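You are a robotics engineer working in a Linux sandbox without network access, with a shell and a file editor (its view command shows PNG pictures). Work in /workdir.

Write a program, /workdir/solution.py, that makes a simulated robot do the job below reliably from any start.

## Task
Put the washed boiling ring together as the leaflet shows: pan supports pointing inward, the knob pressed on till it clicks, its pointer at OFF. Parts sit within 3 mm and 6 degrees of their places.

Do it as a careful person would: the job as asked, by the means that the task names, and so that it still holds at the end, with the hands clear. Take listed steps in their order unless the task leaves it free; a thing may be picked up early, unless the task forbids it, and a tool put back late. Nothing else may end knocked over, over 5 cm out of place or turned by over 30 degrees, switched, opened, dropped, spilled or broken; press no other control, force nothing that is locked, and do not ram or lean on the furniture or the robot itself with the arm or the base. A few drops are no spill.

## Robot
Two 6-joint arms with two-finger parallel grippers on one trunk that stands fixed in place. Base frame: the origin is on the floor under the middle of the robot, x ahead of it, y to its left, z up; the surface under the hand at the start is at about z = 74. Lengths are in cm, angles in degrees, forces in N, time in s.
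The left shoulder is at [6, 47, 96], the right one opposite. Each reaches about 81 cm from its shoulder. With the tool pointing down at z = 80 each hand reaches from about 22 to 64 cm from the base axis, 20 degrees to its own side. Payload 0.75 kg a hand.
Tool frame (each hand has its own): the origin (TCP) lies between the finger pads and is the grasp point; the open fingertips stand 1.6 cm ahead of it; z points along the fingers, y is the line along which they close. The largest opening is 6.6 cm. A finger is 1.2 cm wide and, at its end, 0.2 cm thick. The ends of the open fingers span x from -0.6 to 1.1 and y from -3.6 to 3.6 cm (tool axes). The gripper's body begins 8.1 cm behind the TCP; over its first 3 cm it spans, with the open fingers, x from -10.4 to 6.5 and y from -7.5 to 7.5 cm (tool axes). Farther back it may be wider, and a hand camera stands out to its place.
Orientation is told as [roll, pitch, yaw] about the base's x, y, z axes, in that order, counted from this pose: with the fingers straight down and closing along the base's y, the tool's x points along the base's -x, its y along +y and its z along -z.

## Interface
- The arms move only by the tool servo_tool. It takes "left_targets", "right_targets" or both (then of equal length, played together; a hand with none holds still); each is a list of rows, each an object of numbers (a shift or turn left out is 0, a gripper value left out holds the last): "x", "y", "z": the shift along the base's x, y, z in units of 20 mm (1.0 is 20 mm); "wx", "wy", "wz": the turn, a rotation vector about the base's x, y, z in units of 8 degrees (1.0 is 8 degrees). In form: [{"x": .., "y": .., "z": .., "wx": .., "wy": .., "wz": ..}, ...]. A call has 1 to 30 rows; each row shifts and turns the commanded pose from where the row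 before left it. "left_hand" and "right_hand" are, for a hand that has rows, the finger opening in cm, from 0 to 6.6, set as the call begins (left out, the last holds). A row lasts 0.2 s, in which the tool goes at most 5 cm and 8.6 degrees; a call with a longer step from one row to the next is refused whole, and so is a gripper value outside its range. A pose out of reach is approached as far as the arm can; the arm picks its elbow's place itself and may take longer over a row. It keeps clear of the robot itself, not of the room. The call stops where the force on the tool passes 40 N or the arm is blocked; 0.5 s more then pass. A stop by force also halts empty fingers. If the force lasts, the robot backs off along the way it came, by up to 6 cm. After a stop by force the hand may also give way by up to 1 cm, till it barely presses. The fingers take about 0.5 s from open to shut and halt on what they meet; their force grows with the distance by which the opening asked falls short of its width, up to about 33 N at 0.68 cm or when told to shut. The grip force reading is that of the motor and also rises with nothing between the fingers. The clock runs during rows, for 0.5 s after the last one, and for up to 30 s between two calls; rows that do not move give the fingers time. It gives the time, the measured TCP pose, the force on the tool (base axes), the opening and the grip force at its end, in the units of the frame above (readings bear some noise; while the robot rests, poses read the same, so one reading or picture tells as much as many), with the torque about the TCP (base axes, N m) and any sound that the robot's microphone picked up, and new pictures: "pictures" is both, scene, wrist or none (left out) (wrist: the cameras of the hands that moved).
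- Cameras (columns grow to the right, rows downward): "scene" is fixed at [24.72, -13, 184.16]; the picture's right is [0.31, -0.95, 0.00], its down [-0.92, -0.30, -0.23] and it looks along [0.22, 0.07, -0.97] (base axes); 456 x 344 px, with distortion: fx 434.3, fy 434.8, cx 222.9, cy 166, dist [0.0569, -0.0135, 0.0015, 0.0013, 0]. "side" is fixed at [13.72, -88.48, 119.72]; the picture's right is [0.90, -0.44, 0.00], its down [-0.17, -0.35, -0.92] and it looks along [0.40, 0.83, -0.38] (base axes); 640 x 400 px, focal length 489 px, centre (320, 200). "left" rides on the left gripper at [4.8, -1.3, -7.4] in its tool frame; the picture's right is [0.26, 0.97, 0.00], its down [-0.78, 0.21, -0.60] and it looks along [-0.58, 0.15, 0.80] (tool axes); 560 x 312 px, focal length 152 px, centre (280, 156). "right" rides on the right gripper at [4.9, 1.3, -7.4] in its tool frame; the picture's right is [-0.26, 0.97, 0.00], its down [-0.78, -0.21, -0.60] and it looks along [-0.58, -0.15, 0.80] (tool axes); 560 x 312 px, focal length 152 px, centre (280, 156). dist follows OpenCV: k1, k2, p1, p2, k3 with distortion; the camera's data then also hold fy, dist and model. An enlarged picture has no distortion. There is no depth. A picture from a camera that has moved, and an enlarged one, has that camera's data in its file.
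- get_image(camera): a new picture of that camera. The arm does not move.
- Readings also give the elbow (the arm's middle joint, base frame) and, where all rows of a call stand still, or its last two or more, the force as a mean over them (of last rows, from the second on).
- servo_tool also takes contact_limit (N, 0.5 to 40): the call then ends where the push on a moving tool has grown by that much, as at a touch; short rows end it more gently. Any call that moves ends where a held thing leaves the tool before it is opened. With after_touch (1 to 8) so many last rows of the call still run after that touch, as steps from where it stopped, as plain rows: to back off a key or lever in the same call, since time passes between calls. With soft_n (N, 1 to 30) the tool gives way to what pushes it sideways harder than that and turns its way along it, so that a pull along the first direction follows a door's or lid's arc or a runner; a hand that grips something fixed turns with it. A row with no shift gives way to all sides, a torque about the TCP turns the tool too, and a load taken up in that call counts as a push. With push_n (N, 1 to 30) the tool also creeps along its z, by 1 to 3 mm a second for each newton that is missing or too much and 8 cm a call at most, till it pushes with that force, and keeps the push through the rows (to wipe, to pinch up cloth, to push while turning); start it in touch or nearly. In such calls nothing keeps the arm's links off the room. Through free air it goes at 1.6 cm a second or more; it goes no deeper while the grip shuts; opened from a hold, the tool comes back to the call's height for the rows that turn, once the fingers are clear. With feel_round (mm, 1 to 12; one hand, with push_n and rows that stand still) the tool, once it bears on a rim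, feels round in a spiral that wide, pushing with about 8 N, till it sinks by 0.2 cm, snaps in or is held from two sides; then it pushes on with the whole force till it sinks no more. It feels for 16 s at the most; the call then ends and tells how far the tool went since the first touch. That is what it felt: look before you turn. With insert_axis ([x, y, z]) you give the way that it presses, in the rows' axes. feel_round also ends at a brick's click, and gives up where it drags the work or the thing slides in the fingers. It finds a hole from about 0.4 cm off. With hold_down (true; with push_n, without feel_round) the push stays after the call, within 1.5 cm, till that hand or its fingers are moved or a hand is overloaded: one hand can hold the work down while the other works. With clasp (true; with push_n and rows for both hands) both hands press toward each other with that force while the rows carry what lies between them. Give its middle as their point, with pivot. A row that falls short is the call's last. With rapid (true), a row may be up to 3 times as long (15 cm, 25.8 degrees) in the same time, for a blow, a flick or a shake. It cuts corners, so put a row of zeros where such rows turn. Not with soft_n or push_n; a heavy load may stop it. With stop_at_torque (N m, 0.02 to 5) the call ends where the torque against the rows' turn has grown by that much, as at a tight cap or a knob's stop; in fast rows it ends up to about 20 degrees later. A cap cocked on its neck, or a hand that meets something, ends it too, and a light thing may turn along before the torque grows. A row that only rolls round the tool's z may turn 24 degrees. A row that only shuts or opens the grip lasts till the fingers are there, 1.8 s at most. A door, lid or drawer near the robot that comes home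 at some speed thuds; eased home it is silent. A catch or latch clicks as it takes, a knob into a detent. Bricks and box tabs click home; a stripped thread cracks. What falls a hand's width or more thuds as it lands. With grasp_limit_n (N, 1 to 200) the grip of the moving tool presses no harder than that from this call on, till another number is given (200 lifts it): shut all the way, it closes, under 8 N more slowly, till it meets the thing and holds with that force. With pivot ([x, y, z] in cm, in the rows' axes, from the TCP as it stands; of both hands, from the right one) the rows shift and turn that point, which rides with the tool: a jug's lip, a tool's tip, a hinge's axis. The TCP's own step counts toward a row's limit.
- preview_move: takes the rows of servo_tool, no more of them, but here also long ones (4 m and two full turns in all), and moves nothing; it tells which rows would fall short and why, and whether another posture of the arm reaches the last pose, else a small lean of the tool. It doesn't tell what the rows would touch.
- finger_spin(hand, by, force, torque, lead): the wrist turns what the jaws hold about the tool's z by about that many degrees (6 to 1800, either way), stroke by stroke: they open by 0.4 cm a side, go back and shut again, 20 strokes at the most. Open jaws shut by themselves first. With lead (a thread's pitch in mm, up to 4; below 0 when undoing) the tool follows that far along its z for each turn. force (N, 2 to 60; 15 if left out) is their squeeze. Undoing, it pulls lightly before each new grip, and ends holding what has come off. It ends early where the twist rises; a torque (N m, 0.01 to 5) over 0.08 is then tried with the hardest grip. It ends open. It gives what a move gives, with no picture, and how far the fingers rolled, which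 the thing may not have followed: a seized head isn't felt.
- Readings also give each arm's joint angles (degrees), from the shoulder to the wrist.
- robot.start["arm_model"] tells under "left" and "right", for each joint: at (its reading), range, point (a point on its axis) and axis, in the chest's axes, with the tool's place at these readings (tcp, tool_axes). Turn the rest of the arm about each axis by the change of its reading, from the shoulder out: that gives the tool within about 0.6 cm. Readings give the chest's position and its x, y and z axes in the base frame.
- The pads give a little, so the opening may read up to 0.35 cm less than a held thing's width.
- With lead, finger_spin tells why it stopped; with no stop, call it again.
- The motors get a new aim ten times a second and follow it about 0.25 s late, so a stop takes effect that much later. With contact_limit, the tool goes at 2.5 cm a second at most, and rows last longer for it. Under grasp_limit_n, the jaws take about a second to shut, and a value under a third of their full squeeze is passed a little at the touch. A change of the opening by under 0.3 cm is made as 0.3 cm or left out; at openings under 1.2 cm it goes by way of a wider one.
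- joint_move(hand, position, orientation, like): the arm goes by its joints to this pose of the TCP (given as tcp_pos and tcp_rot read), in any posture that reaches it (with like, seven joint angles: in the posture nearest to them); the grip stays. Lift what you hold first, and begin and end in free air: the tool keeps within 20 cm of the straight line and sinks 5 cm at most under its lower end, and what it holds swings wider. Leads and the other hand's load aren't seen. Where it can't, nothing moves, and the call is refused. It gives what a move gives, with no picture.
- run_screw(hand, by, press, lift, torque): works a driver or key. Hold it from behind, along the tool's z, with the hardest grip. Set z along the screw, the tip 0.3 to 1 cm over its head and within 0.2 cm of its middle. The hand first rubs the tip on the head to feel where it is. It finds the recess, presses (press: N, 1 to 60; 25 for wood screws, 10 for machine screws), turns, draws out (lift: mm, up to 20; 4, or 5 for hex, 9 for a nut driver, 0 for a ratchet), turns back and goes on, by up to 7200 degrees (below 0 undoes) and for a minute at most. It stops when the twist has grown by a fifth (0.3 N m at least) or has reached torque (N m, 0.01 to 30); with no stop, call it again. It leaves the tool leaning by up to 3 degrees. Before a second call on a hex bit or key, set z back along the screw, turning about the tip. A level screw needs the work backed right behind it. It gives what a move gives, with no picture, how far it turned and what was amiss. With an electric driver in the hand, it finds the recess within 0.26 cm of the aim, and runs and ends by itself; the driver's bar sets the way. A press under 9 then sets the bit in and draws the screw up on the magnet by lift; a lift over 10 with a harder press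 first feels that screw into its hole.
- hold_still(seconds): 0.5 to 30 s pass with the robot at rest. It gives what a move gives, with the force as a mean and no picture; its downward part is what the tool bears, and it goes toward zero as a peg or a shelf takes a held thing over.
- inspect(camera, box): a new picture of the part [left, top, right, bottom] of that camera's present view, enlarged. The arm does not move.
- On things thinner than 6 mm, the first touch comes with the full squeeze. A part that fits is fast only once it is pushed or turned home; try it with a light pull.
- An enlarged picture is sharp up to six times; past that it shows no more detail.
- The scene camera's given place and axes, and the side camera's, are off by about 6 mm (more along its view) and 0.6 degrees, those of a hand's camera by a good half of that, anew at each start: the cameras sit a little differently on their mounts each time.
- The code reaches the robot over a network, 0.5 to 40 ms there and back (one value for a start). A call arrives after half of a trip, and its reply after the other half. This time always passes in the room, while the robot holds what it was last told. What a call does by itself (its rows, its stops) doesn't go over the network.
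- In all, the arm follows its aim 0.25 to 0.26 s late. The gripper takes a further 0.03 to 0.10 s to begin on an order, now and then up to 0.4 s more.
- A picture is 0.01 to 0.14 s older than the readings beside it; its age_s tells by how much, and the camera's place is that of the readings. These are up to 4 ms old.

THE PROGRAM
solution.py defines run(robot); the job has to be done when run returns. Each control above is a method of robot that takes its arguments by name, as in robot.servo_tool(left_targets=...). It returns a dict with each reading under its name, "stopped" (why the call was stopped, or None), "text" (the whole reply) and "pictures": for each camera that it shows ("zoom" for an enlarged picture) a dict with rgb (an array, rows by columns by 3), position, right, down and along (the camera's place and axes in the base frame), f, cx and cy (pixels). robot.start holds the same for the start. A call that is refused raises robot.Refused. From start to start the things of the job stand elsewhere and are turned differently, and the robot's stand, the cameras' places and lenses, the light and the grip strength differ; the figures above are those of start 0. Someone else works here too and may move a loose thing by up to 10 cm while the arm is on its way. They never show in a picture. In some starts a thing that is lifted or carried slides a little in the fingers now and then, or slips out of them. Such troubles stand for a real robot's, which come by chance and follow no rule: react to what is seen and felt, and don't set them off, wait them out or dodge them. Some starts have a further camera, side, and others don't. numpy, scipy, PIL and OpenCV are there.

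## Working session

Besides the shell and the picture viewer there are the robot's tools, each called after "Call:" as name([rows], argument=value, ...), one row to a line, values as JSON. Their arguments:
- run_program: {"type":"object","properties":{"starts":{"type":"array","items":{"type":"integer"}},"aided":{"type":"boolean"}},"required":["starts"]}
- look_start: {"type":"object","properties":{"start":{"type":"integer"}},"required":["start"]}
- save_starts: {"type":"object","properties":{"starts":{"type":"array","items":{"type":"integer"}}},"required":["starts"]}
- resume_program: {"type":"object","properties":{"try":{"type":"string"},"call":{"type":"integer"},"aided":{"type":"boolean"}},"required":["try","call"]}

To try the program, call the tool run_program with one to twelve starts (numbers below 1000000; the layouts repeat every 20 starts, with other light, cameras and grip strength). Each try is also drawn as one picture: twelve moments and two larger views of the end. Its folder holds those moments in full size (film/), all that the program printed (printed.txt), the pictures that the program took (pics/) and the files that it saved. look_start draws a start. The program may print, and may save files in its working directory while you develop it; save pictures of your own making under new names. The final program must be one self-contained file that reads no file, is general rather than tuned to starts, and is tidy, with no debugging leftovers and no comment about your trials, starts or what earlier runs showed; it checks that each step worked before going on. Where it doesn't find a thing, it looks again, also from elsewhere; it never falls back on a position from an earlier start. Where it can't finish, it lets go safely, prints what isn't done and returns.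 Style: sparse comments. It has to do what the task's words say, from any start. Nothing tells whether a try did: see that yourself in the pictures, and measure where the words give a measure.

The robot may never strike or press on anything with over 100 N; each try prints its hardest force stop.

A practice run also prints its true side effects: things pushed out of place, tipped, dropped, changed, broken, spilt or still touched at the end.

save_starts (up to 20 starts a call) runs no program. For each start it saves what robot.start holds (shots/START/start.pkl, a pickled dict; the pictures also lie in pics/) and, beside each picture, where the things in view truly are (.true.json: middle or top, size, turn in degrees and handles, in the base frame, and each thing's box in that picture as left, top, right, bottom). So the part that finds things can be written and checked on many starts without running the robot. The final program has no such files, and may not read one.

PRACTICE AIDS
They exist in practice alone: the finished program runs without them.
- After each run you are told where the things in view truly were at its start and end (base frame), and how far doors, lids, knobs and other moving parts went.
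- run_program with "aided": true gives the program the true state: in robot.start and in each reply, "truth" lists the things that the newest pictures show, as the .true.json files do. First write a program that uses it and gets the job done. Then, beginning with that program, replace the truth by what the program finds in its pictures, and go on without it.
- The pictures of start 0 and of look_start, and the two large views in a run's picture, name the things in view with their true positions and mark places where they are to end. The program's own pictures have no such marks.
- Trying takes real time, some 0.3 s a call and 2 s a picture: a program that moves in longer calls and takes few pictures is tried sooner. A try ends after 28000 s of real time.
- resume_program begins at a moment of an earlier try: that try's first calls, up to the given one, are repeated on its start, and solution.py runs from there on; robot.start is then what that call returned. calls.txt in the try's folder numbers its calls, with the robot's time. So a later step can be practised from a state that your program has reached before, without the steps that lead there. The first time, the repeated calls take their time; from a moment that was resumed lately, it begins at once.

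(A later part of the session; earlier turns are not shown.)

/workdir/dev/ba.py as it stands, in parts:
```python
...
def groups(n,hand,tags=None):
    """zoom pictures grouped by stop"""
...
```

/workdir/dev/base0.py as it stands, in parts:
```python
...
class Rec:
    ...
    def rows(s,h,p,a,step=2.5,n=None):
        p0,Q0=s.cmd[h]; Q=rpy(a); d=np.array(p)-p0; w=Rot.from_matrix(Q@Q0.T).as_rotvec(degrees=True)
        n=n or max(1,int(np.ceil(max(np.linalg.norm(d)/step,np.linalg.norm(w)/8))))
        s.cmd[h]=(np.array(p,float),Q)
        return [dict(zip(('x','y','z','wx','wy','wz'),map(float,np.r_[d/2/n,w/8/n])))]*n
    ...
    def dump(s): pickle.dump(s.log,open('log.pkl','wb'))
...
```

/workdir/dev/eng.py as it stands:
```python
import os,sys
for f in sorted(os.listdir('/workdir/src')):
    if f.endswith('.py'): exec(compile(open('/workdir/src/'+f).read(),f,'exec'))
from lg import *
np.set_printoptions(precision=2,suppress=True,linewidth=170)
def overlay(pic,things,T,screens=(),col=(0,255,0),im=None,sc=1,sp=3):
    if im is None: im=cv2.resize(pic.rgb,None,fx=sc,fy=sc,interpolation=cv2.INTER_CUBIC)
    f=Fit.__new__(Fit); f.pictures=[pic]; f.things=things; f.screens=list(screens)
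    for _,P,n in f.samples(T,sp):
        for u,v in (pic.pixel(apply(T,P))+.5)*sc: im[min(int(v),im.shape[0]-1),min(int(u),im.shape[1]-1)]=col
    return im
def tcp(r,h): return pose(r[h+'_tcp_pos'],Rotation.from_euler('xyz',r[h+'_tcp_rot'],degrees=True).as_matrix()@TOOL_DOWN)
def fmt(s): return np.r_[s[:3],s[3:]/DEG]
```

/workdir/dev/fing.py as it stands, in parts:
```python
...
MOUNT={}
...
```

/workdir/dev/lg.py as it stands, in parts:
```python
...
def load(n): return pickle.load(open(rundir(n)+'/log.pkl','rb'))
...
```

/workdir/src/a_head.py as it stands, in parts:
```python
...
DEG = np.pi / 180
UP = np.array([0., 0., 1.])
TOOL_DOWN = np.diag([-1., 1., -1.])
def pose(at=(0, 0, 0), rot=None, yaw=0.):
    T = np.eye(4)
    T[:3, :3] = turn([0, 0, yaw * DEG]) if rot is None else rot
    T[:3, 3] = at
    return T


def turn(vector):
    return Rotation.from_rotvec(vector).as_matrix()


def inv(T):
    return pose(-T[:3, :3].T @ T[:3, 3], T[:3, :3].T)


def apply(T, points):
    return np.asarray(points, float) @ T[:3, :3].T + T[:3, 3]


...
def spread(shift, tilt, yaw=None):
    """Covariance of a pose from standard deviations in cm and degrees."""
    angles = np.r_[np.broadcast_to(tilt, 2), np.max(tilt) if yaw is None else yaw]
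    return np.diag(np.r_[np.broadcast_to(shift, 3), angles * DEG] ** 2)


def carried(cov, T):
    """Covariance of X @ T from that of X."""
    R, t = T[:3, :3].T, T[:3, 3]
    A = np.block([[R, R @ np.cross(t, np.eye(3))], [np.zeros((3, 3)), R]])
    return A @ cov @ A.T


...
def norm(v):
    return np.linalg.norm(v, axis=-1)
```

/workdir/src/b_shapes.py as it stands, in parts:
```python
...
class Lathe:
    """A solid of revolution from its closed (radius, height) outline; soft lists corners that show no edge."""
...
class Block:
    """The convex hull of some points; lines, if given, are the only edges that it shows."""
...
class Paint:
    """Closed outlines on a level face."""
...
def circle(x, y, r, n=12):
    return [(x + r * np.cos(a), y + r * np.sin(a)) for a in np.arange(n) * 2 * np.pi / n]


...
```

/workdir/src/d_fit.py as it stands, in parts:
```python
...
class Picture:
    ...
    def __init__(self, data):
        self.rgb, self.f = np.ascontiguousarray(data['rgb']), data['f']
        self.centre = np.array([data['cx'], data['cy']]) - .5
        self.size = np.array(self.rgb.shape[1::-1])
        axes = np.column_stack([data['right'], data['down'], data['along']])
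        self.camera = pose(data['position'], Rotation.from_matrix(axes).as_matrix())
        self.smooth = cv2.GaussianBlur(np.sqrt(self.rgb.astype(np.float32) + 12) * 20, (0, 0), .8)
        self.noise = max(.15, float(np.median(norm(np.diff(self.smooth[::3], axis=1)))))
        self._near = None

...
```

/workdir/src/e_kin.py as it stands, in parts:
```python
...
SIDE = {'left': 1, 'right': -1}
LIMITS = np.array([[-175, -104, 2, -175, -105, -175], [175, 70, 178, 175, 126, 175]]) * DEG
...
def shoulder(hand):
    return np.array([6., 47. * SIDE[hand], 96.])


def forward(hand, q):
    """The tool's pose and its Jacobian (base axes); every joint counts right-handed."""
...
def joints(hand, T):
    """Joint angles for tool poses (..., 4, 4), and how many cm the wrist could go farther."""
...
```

```bash
cd /workdir; head -c 2600 runs/008_start0/printed.txt
```

```text
arrive t 2.2 err [-0.56 -0.32 -0.12] lag [-0.02  0.76 -1.39 -0.52  0.01  0.49] F [-5.7, -7.1, -0.7]
hold t 3.2 err [-0.51 -0.27 -0.19] lag [ 0.01  0.63 -1.32 -0.6   0.14  0.54] F [-6.8, -6.0, 0.0]
hold t 4.7 err [-0.48 -0.26 -0.18] lag [ 0.    0.62 -1.3  -0.51  0.2   0.5 ] F [-5.7, -5.7, -0.3]
hold t 7.3 err [-0.42 -0.23 -0.12] lag [ 0.06  0.58 -1.11 -0.6   0.13  0.61] F [-4.5, -5.3, 0.2]
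hold t 11.8 err [-0.37 -0.19 -0.14] lag [ 0.03  0.48 -0.99 -0.51  0.17  0.45] F [-3.7, -3.9, -0.3]
hold t 20.3 err [-0.31 -0.16 -0.14] lag [ 0.06  0.44 -0.95 -0.5   0.3   0.48] F [-2.9, -2.6, 0.2]
step 0 1 t 21.5 err [-0.36 -0.15 -0.1 ] lag [-0.02  0.57 -1.1  -0.4   0.38  0.36] F [-6.1, -5.8, -1.1]
step 0 1 t 22.6 err [-0.33 -0.1  -0.09] lag [-0.06  0.51 -1.   -0.32  0.39  0.29] F [-8.1, -7.7, -1.2]
step 0 1 t 23.8 err [-0.29 -0.19 -0.02] lag [ 0.05  0.63 -1.06 -0.34  0.35  0.41] F [-7.4, -7.0, -1.5]
step 0 1 t 24.9 err [-0.37 -0.13 -0.04] lag [-0.06  0.65 -1.15 -0.32  0.4   0.28] F [-6.5, -8.9, -1.5]
step 0 -1 t 26.1 err [ 0.03 -0.14 -0.05] lag [ 0.27  0.08 -0.19 -0.39  0.06  0.69] F [1.6, 1.3, 1.2]
step 0 -1 t 27.2 err [-0.02 -0.18 -0.66] lag [ 0.2  -0.52 -0.34 -0.19  0.21  0.34] F [7.3, 6.0, 0.0]
step 0 -1 t 28.4 err [-0.13 -0.22 -1.09] lag [ 0.14 -0.92 -0.47 -0.2   0.18  0.32] F [8.9, 9.7, -0.6]
step 0 -1 t 29.5 err [-0.06 -0.28 -1.1 ] lag [ 0.25 -0.95 -0.44 -0.21  0.19  0.32] F [9.4, 9.2, 0.6]
step 1 1 t 30.6 err [-0.29 -0.4  -1.06] lag [ 0.16 -0.33 -1.43 -0.18  0.68  0.27] F [-0.5, -0.3, -3.0]
step 1 1 t 31.8 err [-0.23 -0.34 -0.54] lag [ 0.15  0.18 -1.3  -0.17  0.61  0.24] F [-4.5, -6.0, -2.9]
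step 1 1 t 32.9 err [-0.16 -0.33 -0.09] lag [ 0.19  0.69 -1.33 -0.15  0.69  0.24] F [-5.9, -7.2, -0.8]
step 1 1 t 34.1 err [-0.23 -0.34 -0.12] lag [ 0.17  0.76 -1.51 -0.24  0.74  0.34] F [-6.9, -8.2, -1.8]
step 1 -1 t 35.2 err [-0.25  0.01 -0.22] lag [-0.15  0.15 -0.67 -0.14  0.39  0.02] F [0.8, 1.0, 1.1]
step 1 -1 t 36.4 err [-0.25  0.03 -0.61] lag [-0.16 -0.37 -0.5  -0.15  0.31 -0.04] F [5.9, 7.2, -0.1]
step 1 -1 t 37.5 err [-0.26  0.02 -1.07] lag [-0.19 -0.94 -0.41 -0.07  0.29 -0.16] F [8.6, 8.7, -1.2]
step 1 -1 t 38.7 err [-0.29 -0.08 -1.1 ] lag [-0.13 -0.86 -0.6  -0.09  0.28 -0.01] F [8.9, 9.5, -0.9]
step 2 1 t 39.8 err [-0.31 -0.08 -1.28] lag [-0.18 -0.88 -0.95  0.02  0.69 -0.16] F [4.1, 6.9, -3.1]
step 2 1 t 41.0 err [-0.44 -0.24 -1.52] lag [-0.18 -0.89 -1.37  0.07  0.65 -0.03] F [0.6, -0.1, -4.9]
step 2 1 t 42.1 err [-0.41 -0.26 -1.57] lag [-0.13 -1.   -1.27  0.05  0.53  0.02] F [0.4, 0.6, -5.1]
step 2 1 t 43.2 err [-0.34 -0.22 -1.47] lag [-0.14 -0.93 -1.21  0.13  0
```

```bash
cd /workdir/src; cat > c_models.py <<'EOF'

# ---------------------------------------------------------------- the things
# The world frame is the body's: origin on the deck under the burner, x away from the knob, z up.

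TABLE = -7.
STEM = np.array([-15.95, 0, 0])
SOCKETS = [pose(yaw=a) @ pose([11.88, 0, 0], yaw=180) for a in (45, -45, 135, -135)]
TIPS = pose([.42, 0, 1.42])


def finger_shapes(gap):
    """The fingers in the frame of their tips."""
    shapes = []
    for side in (1, -1):
        def at(x, y, z):
            return x, side * (y + gap / 2), z
        a, b, c, d, e = at(.5, 0, 0), at(.5, .17, 0), at(-.5, 0, 0), at(1.43, 2.23, -4.6), at(-2.13, .46, -4.6)
        shapes.append(Block([a, b, c, d, e, at(1.43, .46, -4.6), at(-.5, .17, 0), at(-2.13, 2.23, -4.6)],
                            [(a, b), (a, c), (b, d), (c, e)]))
        root = (1.4, -4.2), (2.3, -5.2), (2.4, -6.2), (1.7, -8), (-3.5, -8), (-3.3, -6), (-2, -4.2)
        shapes.append(Block([at(x, y, z) for x, z in root for y in (.45, 2.65)], []))
    return shapes


def body_shapes():
    rim = [(-19, -13.05, -.15), (13.05, -13.05, -.15), (13.05, 13.05, -.15), (-19, 13.05, -.15)]
    strokes = [[(STEM[0] + a, y + b) for a, b in ((-.37, -.055), (-.37, .055), (.37, .055), (.37, -.055))]
               for y in (3.965, 3.275, -2.605, -3.125, -3.425, -4.65, -5.17)]
    shapes = [Block(box((-19, 13.05), (-13.05, 13.05), (-6, -.15)), list(zip(rim, rim[1:] + rim[:1]))),
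              Lathe([(3.24, 0), (3.24, 1.68), (2.94, 2), (2.3, 2), (2.15, 1.83), (2.15, 0)], soft=(0, 5)),
              Lathe([(0, 0), (.295, 0), (.295, 1.32), (.2, 1.47), (0, 1.47)], STEM),
              Paint(strokes + [circle(STEM[0], 2.32, .235), circle(STEM[0], 4.565, .385),
                               circle(STEM[0], 4.565, .28), circle(0, 0, .36)], 0)]
    for socket in SOCKETS:
        for yaw, d, w in ((0, 2.62, 1.09), (180, 2.62, 1.09), (90, 1.09, 2.62), (270, 1.09, 2.62)):
            lines = apply(socket @ pose(yaw=yaw), [[(d + t, -w - t, z), (d + t, w + t, z)] for t, z in
                                                   ((0, -.04), (0, .55), (.2, .88), (.41, .88), (.41, -.04))])
            shapes.append(Block(lines.reshape(-1, 3), lines))
    return shapes


BODY = (body_shapes(), np.eye(4))

EOF
cd ../dev; cat > kin1.py <<'EOF'
from ba import *
from fing import MOUNT
def truth(L): return L[0][3]['truth']
def bodyT(L):
    t=[t for t in truth(L) if 'body' in t['name']][0]
    return pose([t['centre'][0],t['centre'][1],81],yaw=t['yaw']+90)@pose([2,0,0])
def handeye(pics,h,gap=6.6):
    T=inv(MOUNT[h])@TIPS
    return Fit(pics,[(finger_shapes(gap),np.eye(4))],T,carried(spread([.25,.25,.45],.3),T)).pose
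if __name__=='__main__':
  out={}
  for n in ('007_start0','007_start5','007_start12'):
    L=load(n); B=bodyT(L)
    for h in ('right','left'):
        G=groups(n,h); Es=[handeye(g[0][:3],h) for g in G[:6]]; E=Es[0].copy(); E[:3,3]=np.median([e[:3,3] for e in Es],0)
        print(n,h,'E sd',np.std([e[:3,3] for e in Es],0)); rows=[]
        for ps,r,i in G:
            A=tcp(r,h)@TIPS; T=E@inv(A)@B; scr=[(finger_shapes(6.6),E)]
            c=carried(spread(.6,3),inv(A)@B)
            f=Fit(ps[:1],[BODY],T,c,scr); f=Fit(ps[:3],[BODY],f.pose,carried(spread(.3,1),inv(A)@B),scr)
            W=inv(f.pose)@E; Bt=B@W; cv=carried(f.cov,W)
            rows.append((joints(h,tcp(r,h))[0],A,W,cv,f.match,f.count,i,f.pose))
            if n=='007_start5': print(i,A[:3,3].round(),'q',(rows[-1][0]/DEG).round(),Bt[:3,3]-A[:3,3],Rotation.from_matrix(Bt[:3,:3]@A[:3,:3].T).as_rotvec()/DEG,round(f.match,2),f.count,fmt(np.sqrt(np.diag(cv)))[[2,3]])
        out[n,h]=(B,E,rows)
  pickle.dump(out,open('kin.pkl','wb'))
EOF
python3 kin1.py
```

```text
007_start0 right E sd [0.   0.01 0.02]
007_start0 left E sd [0.   0.   0.01]
007_start5 right E sd [0.   0.01 0.01]
31 [ 36. -20.  88.] q [ 41.  17. 101.   1.  62.  40.] [-0.19  0.23 -0.12] [ 0.03  0.56 -0.17] 0.86 138 [0.15 0.35]
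37 [ 25. -20.  85.] q [ 53.   7. 120.   1.  53.  53.] [-0.27  0.09 -0.13] [ 1.65  0.52 -0.25] 0.8 74 [0.25 0.67]
43 [ 34. -15.  87.] q [ 49.  20.  98.  -1.  62. 109.] [-0.3   0.01 -0.64] [ 0.78 -2.06 -0.24] 0.78 313 [0.04 0.15]
49 [ 31. -32.  88.] q [ 30.  -1. 126.   1.  55.  29.] [-0.21  0.04 -0.02] [ 0.57  0.42 -0.09] 1.0 14 [0.26 0.64]
55 [ 21. -32.  86.] q [ 45. -14. 144.   1.  50.  44.] [0. 0. 0.] [-0. -0.  0.] 0.0 0 [0.3 1. ]
61 [ 29. -27.  87.] q [ 41.   0. 126.  -1.  54. 102.] [-0.  0. -0.] [-0.  0.  0.] 0.0 0 [0.3 1. ]
67 [ 46. -30.  88.] q [22. 21. 94.  1. 65. 22.] [-0.01 -0.04 -0.04] [-0.38  1.57 -1.43] 0.71 21 [0.26 0.69]
73 [ 35. -30.  85.] q [ 29.   8. 119.   1.  54.  29.] [0.   0.03 0.05] [ 0.43  0.31 -0.24] 1.0 15 [0.25 0.7 ]
79 [ 43. -25.  87.] q [30. 21. 96. -0. 62. 90.] [-0.  0. -0.] [ 0. -0.  0.] 0.0 0 [0.3 1. ]
85 [ 47. -20.  88.] q [33. 31. 77.  1. 71. 33.] [-0.04  0.1  -0.95] [ 2.34  0.72 -0.32] 0.74 239 [0.09 0.25]
91 [ 36. -20.  85.] q [ 41.  19. 104.   1.  58.  41.] [-0.31  0.21  0.2 ] [-0.77  0.19 -0.53] 0.79 126 [0.15 0.36]
97 [ 44. -15.  86.] q [ 40.  33.  77.  -1.  70. 100.] [-0.13 -0.09 -0.04] [0.81 0.28 0.33] 0.79 386 [0.02 0.09]
103 [ 58. -20.  87.] q [27. 58. 28.  1. 94. 27.] [-0.44  0.06 -0.39] [ 0.32 -1.46 -1.51] 0.74 202 [0.1  0.32]
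109 [ 47. -20.  84.] q [33. 34. 79.  1. 68. 32.] [ 0.08  0.27 -0.24] [-0.37  1.06  0.19] 0.84 172 [0.1  0.32]
115 [ 55. -15.  86.] q [33. 58. 30. -0. 92. 93.] [ 0.06 -0.31 -0.18] [1.28 0.19 0.17] 0.76 316 [0.06 0.21]
121 [ 54. -13.  87.] q [ 35.  66.  15.  -1. 100.  87.] [ 0.   -0.18  0.04] [0.85 0.32 0.08] 0.8 439 [0.04 0.17]
126 [ 55. -13.  82.] q [ 35.  65.  24.  -1.  93. 157.] [-0.17 -0.1  -0.02] [-0.29 -0.38 -0.2 ] 0.77 226 [0.03 0.13]
131 [ 54. -13.  83.] q [35. 63. 27.  1. 90. 16.] [-0.15  0.03  0.11] [-1.29  0.51 -0.45] 0.88 246 [0.06 0.29]
136 [ 47. -10.  82.] q [ 43.  50.  55.  -4.  77. 127.] [-0.18 -0.   -0.04] [ 0.5   0.08 -0.39] 0.86 692 [0.01 0.04]
141 [ 58. -17.  84.] q [30. 68. 15. -1. 97. 88.] [-0.48 -0.14  0.83] [-0.1   1.13 -1.1 ] 0.78 118 [0.08 0.34]
146 [ 38. -17.  82.] q [ 43.  27.  97.  -1.  57. 102.] [ 0.2   0.14 -0.45] [-1.27  2.97 -0.12] 0.92 77 [0.07 0.69]
007_start5 left E sd [0.   0.   0.01]
154 [39. 30. 88.] q [-27.  11. 109.  -0.  60. -27.] [ 0.57  0.41 -0.07] [ 1.46  0.17 -0.15] 0.88 145 [0.13 0.27]
160 [28. 30. 85.] q [-36.  -1. 131.  -0.  50. -36.] [ 0.14 -0.    0.1 ] [-0.29 -0.36  0.4 ] 1.0 6 [0.28 0.88]
166 [36. 24. 87.] q [-36.  13. 110.   1.  58. -96.] [ 0.    0.12 -0.04] [0.58 0.1  0.28] 1.0 17 [0.28 0.92]
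172 [57. 22. 87.] q [-26.  52.  40.  -0.  88. -26.] [0.43 0.29 0.14] [ 1.34 -1.33  1.47] 0.87 247 [0.08 0.24]
178 [46. 22. 85.] q [-31.  31.  84.  -0.  66. -31.] [-0.01  0.37  0.05] [ 1.09 -2.66  1.33] 0.83 201 [0.09 0.28]
184 [54. 17. 86.] q [-32.  51.  44.   0.  85. -92.] [ 0.4   0.11 -0.11] [ 0.67 -1.74  1.54] 0.92 346 [0.05 0.17]
190 [58. 18. 86.] q [-29.  66.  14.   0. 100. -73.] [ 0.61  0.05 -0.2 ] [ 0.27 -1.25  1.85] 0.9 260 [0.06 0.23]
196 [46. 18. 83.] q [-35.  37.  76.   0.  68. -79.] [ 0.65  0.13 -0.54] [ 0.41 -2.37  0.33] 0.87 149 [0.06 0.25]
202 [55. 13. 85.] q [ -35.   67.   14.    1.  100. -137.] [ 0.35 -0.1  -0.05] [ 1.09 -2.2   2.13] 0.94 681 [0.01 0.04]
208 [50. 37. 86.] q [-13.  26.  90.   0.  65. -56.] [-0.  0.  0.] [-0. -0.  0.] 0.0 0 [0.3 1. ]
214 [39. 37. 84.] q [-17.  10. 118.   0.  52. -60.] [-0.  0.  0.] [-0. -0.  0.] 0.0 0 [0.3 1. ]
220 [47. 32. 86.] q [ -20.   23.   95.    1.   62. -123.] [-0.  0. -0.] [-0.  0.  0.] 0.0 0 [0.3 1. ]
226 [41.  5. 89.] q [-50.  45.  50.   1.  86. -93.] [ 0.04 -0.18 -0.07] [ 0.57 -2.4   1.68] 0.9 855 [0.01 0.03]
231 [41.  5. 85.] q [-50.  46.  54.  -0.  79. -22.] [-0.03 -0.2  -0.12] [ 0.59 -2.23  1.48] 0.92 767 [0.01 0.04]
236 [42.  5. 85.] q [ -50.   48.   52.    1.   82. -163.] [ 0.05 -0.19 -0.11] [ 0.72 -2.23  1.48] 0.94 515 [0.01 0.04]
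241 [29. 13. 85.] q [-55.  21. 100.   0.  59. -68.] [ 0.08  0.19 -0.29] [-0.5  -2.1   0.35] 0.91 260 [0.05 0.19]
246 [44.  1. 86.] q [-50.  65.  15.   1.  99. -84.] [ 0.03 -0.32 -0.1 ] [ 0.49 -2.27  2.18] 0.88 691 [0.01 0.05]
251 [24.  2. 84.] q [ -69.   34.   80.    1.   67. -103.] [-0.25 -0.07 -0.33] [-0.91 -2.64  1.19] 0.98 204 [0.05 0.19]
007_start12 right E sd [0.01 0.   0.01]
007_start12 left E sd [0. 0. 0.]
```

```bash
cd /workdir; sed -i 's/self.noise = max(.15, /self.noise = max(.9, /' src/d_fit.py; cat > dev/rec.py <<'EOF'

import pickle as _pk, time as _tm
np.set_printoptions(precision=2,suppress=True,linewidth=170)
class Recorder:
    """records all calls"""
    def __init__(s,robot):
        s.robot=robot; s.start=robot.start; s.Refused=robot.Refused; s.last=dict(robot.start); s.tag=''; s.log=[('start','',{},robot.start)]; s.notes=[]
    def __getattr__(s,name):
        def f(**k):
            r=getattr(s.robot,name)(**k); s.last.update({a:b for a,b in r.items() if a!='pictures'})
            P={c:dict(p,rgb=None,file=len(s.log)) for c,p in r.get('pictures',{}).items()}
            for c,p in r.get('pictures',{}).items(): P[c]['jpg']=cv2.imencode('.png',p['rgb'])[1]
            s.log.append((name,s.tag,k,dict(s.last,pictures=P))); return r
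        return f
    def dump(s): _pk.dump(s.log,open('log.pkl','wb')); _pk.dump(s.notes,open('notes.pkl','wb'))
EOF
cat >> dev/lg.py <<'EOF'
_load=load
def load(n):
    L=_load(n)
    for e in L:
        for p in e[3].get('pictures',{}).values():
            if 'jpg' in p: p['rgb']=cv2.imdecode(p.pop('jpg'),1)
    return L
EOF
cat src/a_head.py src/e_kin.py dev/rec.py - > solution.py <<'EOF'
def run(robot):
    R=Recorder(robot); rng=np.random.RandomState(3)
    def read(h): return pose(R.last[h+'_tcp_pos'],Rotation.from_euler('xyz',R.last[h+'_tcp_rot'],degrees=True).as_matrix()@TOOL_DOWN)
    cmd={h:read(h) for h in SIDE}
    def go(h,T):
        q0=joints(h,cmd[h])[0]; q1=joints(h,T)[0]; n=int(max(3,abs(q1-q0).max()/DEG/4,norm(T[:3,3]-cmd[h][:3,3])/2)); rows=[]
        for t in np.arange(1,n+1)/n:
            N=forward(h,q0+(q1-q0)*t)[0]; d=np.r_[(N[:3,3]-cmd[h][:3,3])/2,Rotation.from_matrix(N[:3,:3]@cmd[h][:3,:3].T).as_rotvec()/DEG/8]
            k=int(np.ceil(max(norm(d[:3])/2.4,norm(d[3:]),.01))); rows+=[dict(zip(('x','y','z','wx','wy','wz'),map(float,d/k)))]*k; cmd[h]=N
        rows+=[{}]*2
        for i in range(0,len(rows),30): r=R.servo_tool(**{h+'_targets':rows[i:i+30]})
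        if r['stopped'] or norm(read(h)[:3,3]-T[:3,3])>1.8: print(h,r['stopped'],read(h)[:3,3],T[:3,3],q1/DEG)
    B=np.array([t for t in robot.start['truth'] if 'body' in t['name']][0]['centre'])
    park={h:pose([20,50*SIDE[h],106],TOOL_DOWN) for h in SIDE}
    try:
        for h in SIDE: go(h,park[h])
        R.get_image(camera='scene')
        for h in SIDE:
            k=0
            for _ in range(20000):
                p=B*[1,1,0]+[rng.uniform(-16,14),rng.uniform(-20,20),rng.uniform(90,98)]
                v=p-shoulder(h); a=np.arctan2(v[1],v[0]); b=a+rng.randn()*.7
                T=pose(p,turn(np.array([np.sin(b),-np.cos(b),0])*rng.uniform(0,45)*DEG)@turn(UP*(a+rng.uniform(-2,2)))@TOOL_DOWN)
                q,m=joints(h,T); cam=apply(T,[4.85,0,-7.43]); d=T[:3,:3].T@(B+[0,0,3]-cam); d/=norm(d)
                if m<1.5 or (q<LIMITS[0]+.15).any() or (q>LIMITS[1]-.03).any() or abs(q[3])>1.3 or d@[-.1,0,1]<.92: continue
                go(h,T); R.tag='b'; R.get_image(camera=h)
                for x in (0,280): R.inspect(camera=h,box=[x,0,x+280,156])
                k+=1
                if k==24: break
            go(h,park[h])
    finally: R.dump()
EOF
```

```text
(no output)
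```

Call:
run_program(starts=[0,5,13,3], aided=true)

```text
start 0: the program ran to its end; ended at 282 s after 209 calls; force stops 0; side effects: none; picture: runs/009_start0/film.png
truly, at the start (base frame, cm): boiling ring body middle [44.8, -9.1, 78.5], turned -89.0 degrees; pan support middle [28.4, -41.1, 78.1], turned -100.0 degrees; pan support middle [38.0, -41.7, 78.1], turned -81.0 degrees; pan support middle [47.1, -38.2, 78.1], turned -98.0 degrees; pan support middle [67.6, -39.5, 78.1], turned -84.0 degrees; drip dish middle [37.2, 25.7, 74.9], turned -109.0 degrees; burner head middle [57.1, 15.7, 76.5], turned -91.0 degrees; large flame crown middle [33.5, -29.4, 75.1], turned -89.0 degrees; burner cover ring middle [58.0, -31.0, 74.4], turned -86.0 degrees; small flame crown middle [59.5, 26.3, 75.7], turned -118.0 degrees; burner cap middle [68.3, 26.9, 74.8], turned -84.0 degrees; gas knob middle [47.7, -28.0, 75.1], turned -88.0 degrees
truly, at the end (base frame, cm): boiling ring body middle [44.8, -9.1, 78.5], turned -89.0 degrees; pan support middle [28.4, -41.1, 78.1], turned -100.0 degrees; pan support middle [38.0, -41.7, 78.1], turned -81.0 degrees; pan support middle [47.1, -38.2, 78.1], turned -98.0 degrees; pan support middle [67.6, -39.5, 78.1], turned -84.0 degrees; drip dish middle [37.2, 25.7, 74.9], turned -109.0 degrees; burner head middle [57.1, 15.7, 76.5], turned -91.0 degrees; large flame crown middle [33.5, -29.4, 75.1], turned -89.0 degrees; burner cover ring middle [58.0, -31.0, 74.4], turned -86.0 degrees; small flame crown middle [59.5, 26.3, 75.7], turned -118.0 degrees; burner cap middle [68.3, 26.9, 74.8], turned -84.0 degrees; gas knob middle [47.7, -28.0, 75.1], turned -88.0 degrees
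left None [30.05 -8.57 93.96] [29.95 -8.8  95.86] [-72.98  37.95  57.3   21.54  63.54 -42.43]
left None [ 40.35 -10.37  91.45] [ 40.25 -10.53  93.53] [-57.73  40.39  63.37  -9.4   32.64  11.57]

start 5: the program ran to its end; ended at 281 s after 214 calls; force stops 0; side effects: none; picture: runs/009_start5/film.png
truly, at the start (base frame, cm): boiling ring body middle [49.9, 1.1, 78.5], turned -91.0 degrees; pan support middle [29.2, -31.8, 78.1], turned -77.0 degrees; pan support middle [43.7, -30.0, 78.1], turned -91.0 degrees; pan support middle [49.1, -31.7, 78.1], turned -90.0 degrees; pan support middle [66.5, -25.2, 78.1], turned -117.0 degrees; drip dish middle [36.9, 29.8, 74.9], turned 3.0 degrees; burner head middle [54.7, 22.1, 76.5], turned -92.0 degrees; large flame crown middle [34.1, -19.8, 75.1], turned -86.0 degrees; burner cover ring middle [55.4, -20.0, 74.4], turned -93.0 degrees; small flame crown middle [64.8, 20.7, 75.7], turned 100.0 degrees; burner cap middle [57.3, 39.4, 74.8], turned 85.0 degrees; gas knob middle [44.2, -19.7, 75.1], turned -81.0 degrees
truly, at the end (base frame, cm): boiling ring body middle [49.9, 1.1, 78.5], turned -91.0 degrees; pan support middle [29.2, -31.8, 78.1], turned -77.0 degrees; pan support middle [43.7, -30.0, 78.1], turned -91.0 degrees; pan support middle [49.1, -31.7, 78.1], turned -90.0 degrees; pan support middle [66.5, -25.2, 78.1], turned -117.0 degrees; drip dish middle [36.9, 29.8, 74.9], turned 3.0 degrees; burner head middle [54.7, 22.1, 76.5], turned -92.0 degrees; large flame crown middle [34.1, -19.8, 75.1], turned -86.0 degrees; burner cover ring middle [55.4, -20.0, 74.4], turned -93.0 degrees; small flame crown middle [64.8, 20.7, 75.7], turned 100.0 degrees; burner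 cap middle [57.3, 39.4, 74.8], turned 85.0 degrees; gas knob middle [44.2, -19.7, 75.1], turned -81.0 degrees
left None [41.9   7.16 95.69] [42.14  7.19 97.65] [-47.28  37.59  49.6   -1.31  90.57  96.05]
left None [46.8   3.   88.99] [46.82  2.68 90.76] [-50.09  31.54  81.76  16.29  30.85 -22.02]
left None [43.83  2.03 95.7 ] [43.81  1.76 97.93] [-48.54  25.99  75.21  -6.56  45.44  52.1 ]

start 13: the program ran to its end; ended at 277 s after 214 calls; force stops 0; side effects: none; picture: runs/009_start13/film.png
truly, at the start (base frame, cm): boiling ring body middle [49.1, 2.4, 78.5], turned -93.0 degrees; pan support middle [34.9, -30.6, 78.1], turned -82.0 degrees; pan support middle [41.0, -31.0, 78.1], turned -66.0 degrees; pan support middle [49.3, -31.5, 78.1], turned -109.0 degrees; pan support middle [56.4, -32.7, 78.1], turned -97.0 degrees; drip dish middle [36.9, 34.2, 74.9], turned 134.0 degrees; burner head middle [59.6, 25.1, 76.5], turned -76.0 degrees; large flame crown middle [35.6, -19.5, 75.1], turned -92.0 degrees; burner cover ring middle [63.1, -20.2, 74.4], turned -102.0 degrees; small flame crown middle [57.4, 38.3, 75.7], turned -1.0 degrees; burner cap middle [71.0, 29.4, 74.8], turned -156.0 degrees; gas knob middle [46.0, -19.5, 75.1], turned -94.0 degrees
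truly, at the end (base frame, cm): boiling ring body middle [49.1, 2.4, 78.5], turned -93.0 degrees; pan support middle [34.9, -30.6, 78.1], turned -82.0 degrees; pan support middle [41.0, -31.0, 78.1], turned -66.0 degrees; pan support middle [49.3, -31.5, 78.1], turned -109.0 degrees; pan support middle [56.4, -32.7, 78.1], turned -97.0 degrees; drip dish middle [36.9, 34.2, 74.9], turned 134.0 degrees; burner head middle [59.6, 25.1, 76.5], turned -76.0 degrees; large flame crown middle [35.6, -19.5, 75.1], turned -92.0 degrees; burner cover ring middle [63.1, -20.2, 74.4], turned -102.0 degrees; small flame crown middle [57.4, 38.3, 75.7], turned -1.0 degrees; burner cap middle [71.0, 29.4, 74.8], turned -156.0 degrees; gas knob middle [46.0, -19.5, 75.1], turned -94.0 degrees
left None [42.86  3.35 95.87] [43.01  3.06 97.93] [-48.27  22.98  80.06  -6.82  43.62  52.48]

start 3: the program ran to its end; ended at 277 s after 214 calls; force stops 0; side effects: none; picture: runs/009_start3/film.png
truly, at the start (base frame, cm): boiling ring body middle [50.4, 2.3, 78.5], turned -88.0 degrees; pan support middle [33.1, -31.4, 78.1], turned -100.0 degrees; pan support middle [38.8, -31.6, 78.1], turned -93.0 degrees; pan support middle [51.2, -31.7, 78.1], turned -84.0 degrees; pan support middle [68.7, -28.2, 78.1], turned -56.0 degrees; drip dish middle [35.4, 37.7, 74.9], turned 18.0 degrees; burner head middle [54.2, 24.5, 76.5], turned -87.0 degrees; large flame crown middle [35.9, -18.3, 75.1], turned 1.0 degrees; burner cover ring middle [57.8, -18.6, 74.4], turned -86.0 degrees; small flame crown middle [54.6, 35.7, 75.7], turned 149.0 degrees; burner cap middle [65.6, 30.4, 74.8], turned -110.0 degrees; gas knob middle [46.9, -15.3, 75.1], turned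 -76.0 degrees
truly, at the end (base frame, cm): boiling ring body middle [50.4, 2.3, 78.5], turned -88.0 degrees; pan support middle [33.1, -31.4, 78.1], turned -100.0 degrees; pan support middle [38.8, -31.6, 78.1], turned -93.0 degrees; pan support middle [51.2, -31.7, 78.1], turned -84.0 degrees; pan support middle [68.7, -28.2, 78.1], turned -56.0 degrees; drip dish middle [35.4, 37.7, 74.9], turned 18.0 degrees; burner head middle [54.2, 24.5, 76.5], turned -87.0 degrees; large flame crown middle [35.9, -18.3, 75.1], turned 1.0 degrees; burner cover ring middle [57.8, -18.6, 74.4], turned -86.0 degrees; small flame crown middle [54.6, 35.7, 75.7], turned 149.0 degrees; burner cap middle [65.6, 30.4, 74.8], turned -110.0 degrees; gas knob middle [46.9, -15.3, 75.1], turned -76.0 degrees
left None [44.19  3.46 95.87] [44.31  2.96 97.93] [-47.39  24.8   77.14  -6.66  44.7   52.25]
right None [50.3  -2.91 95.91] [50.23 -2.75 97.75] [42.33 42.18 44.75  9.   69.49 82.2 ]
right None [42.26  3.55 89.42] [42.42  3.83 91.2 ] [ 63.38  39.89  68.28 -41.74  47.32 -77.15]
right None [50.64 -3.17 88.68] [50.92 -2.9  90.49] [ 41.45  36.44  74.31  18.07  32.3  -50.51]
```

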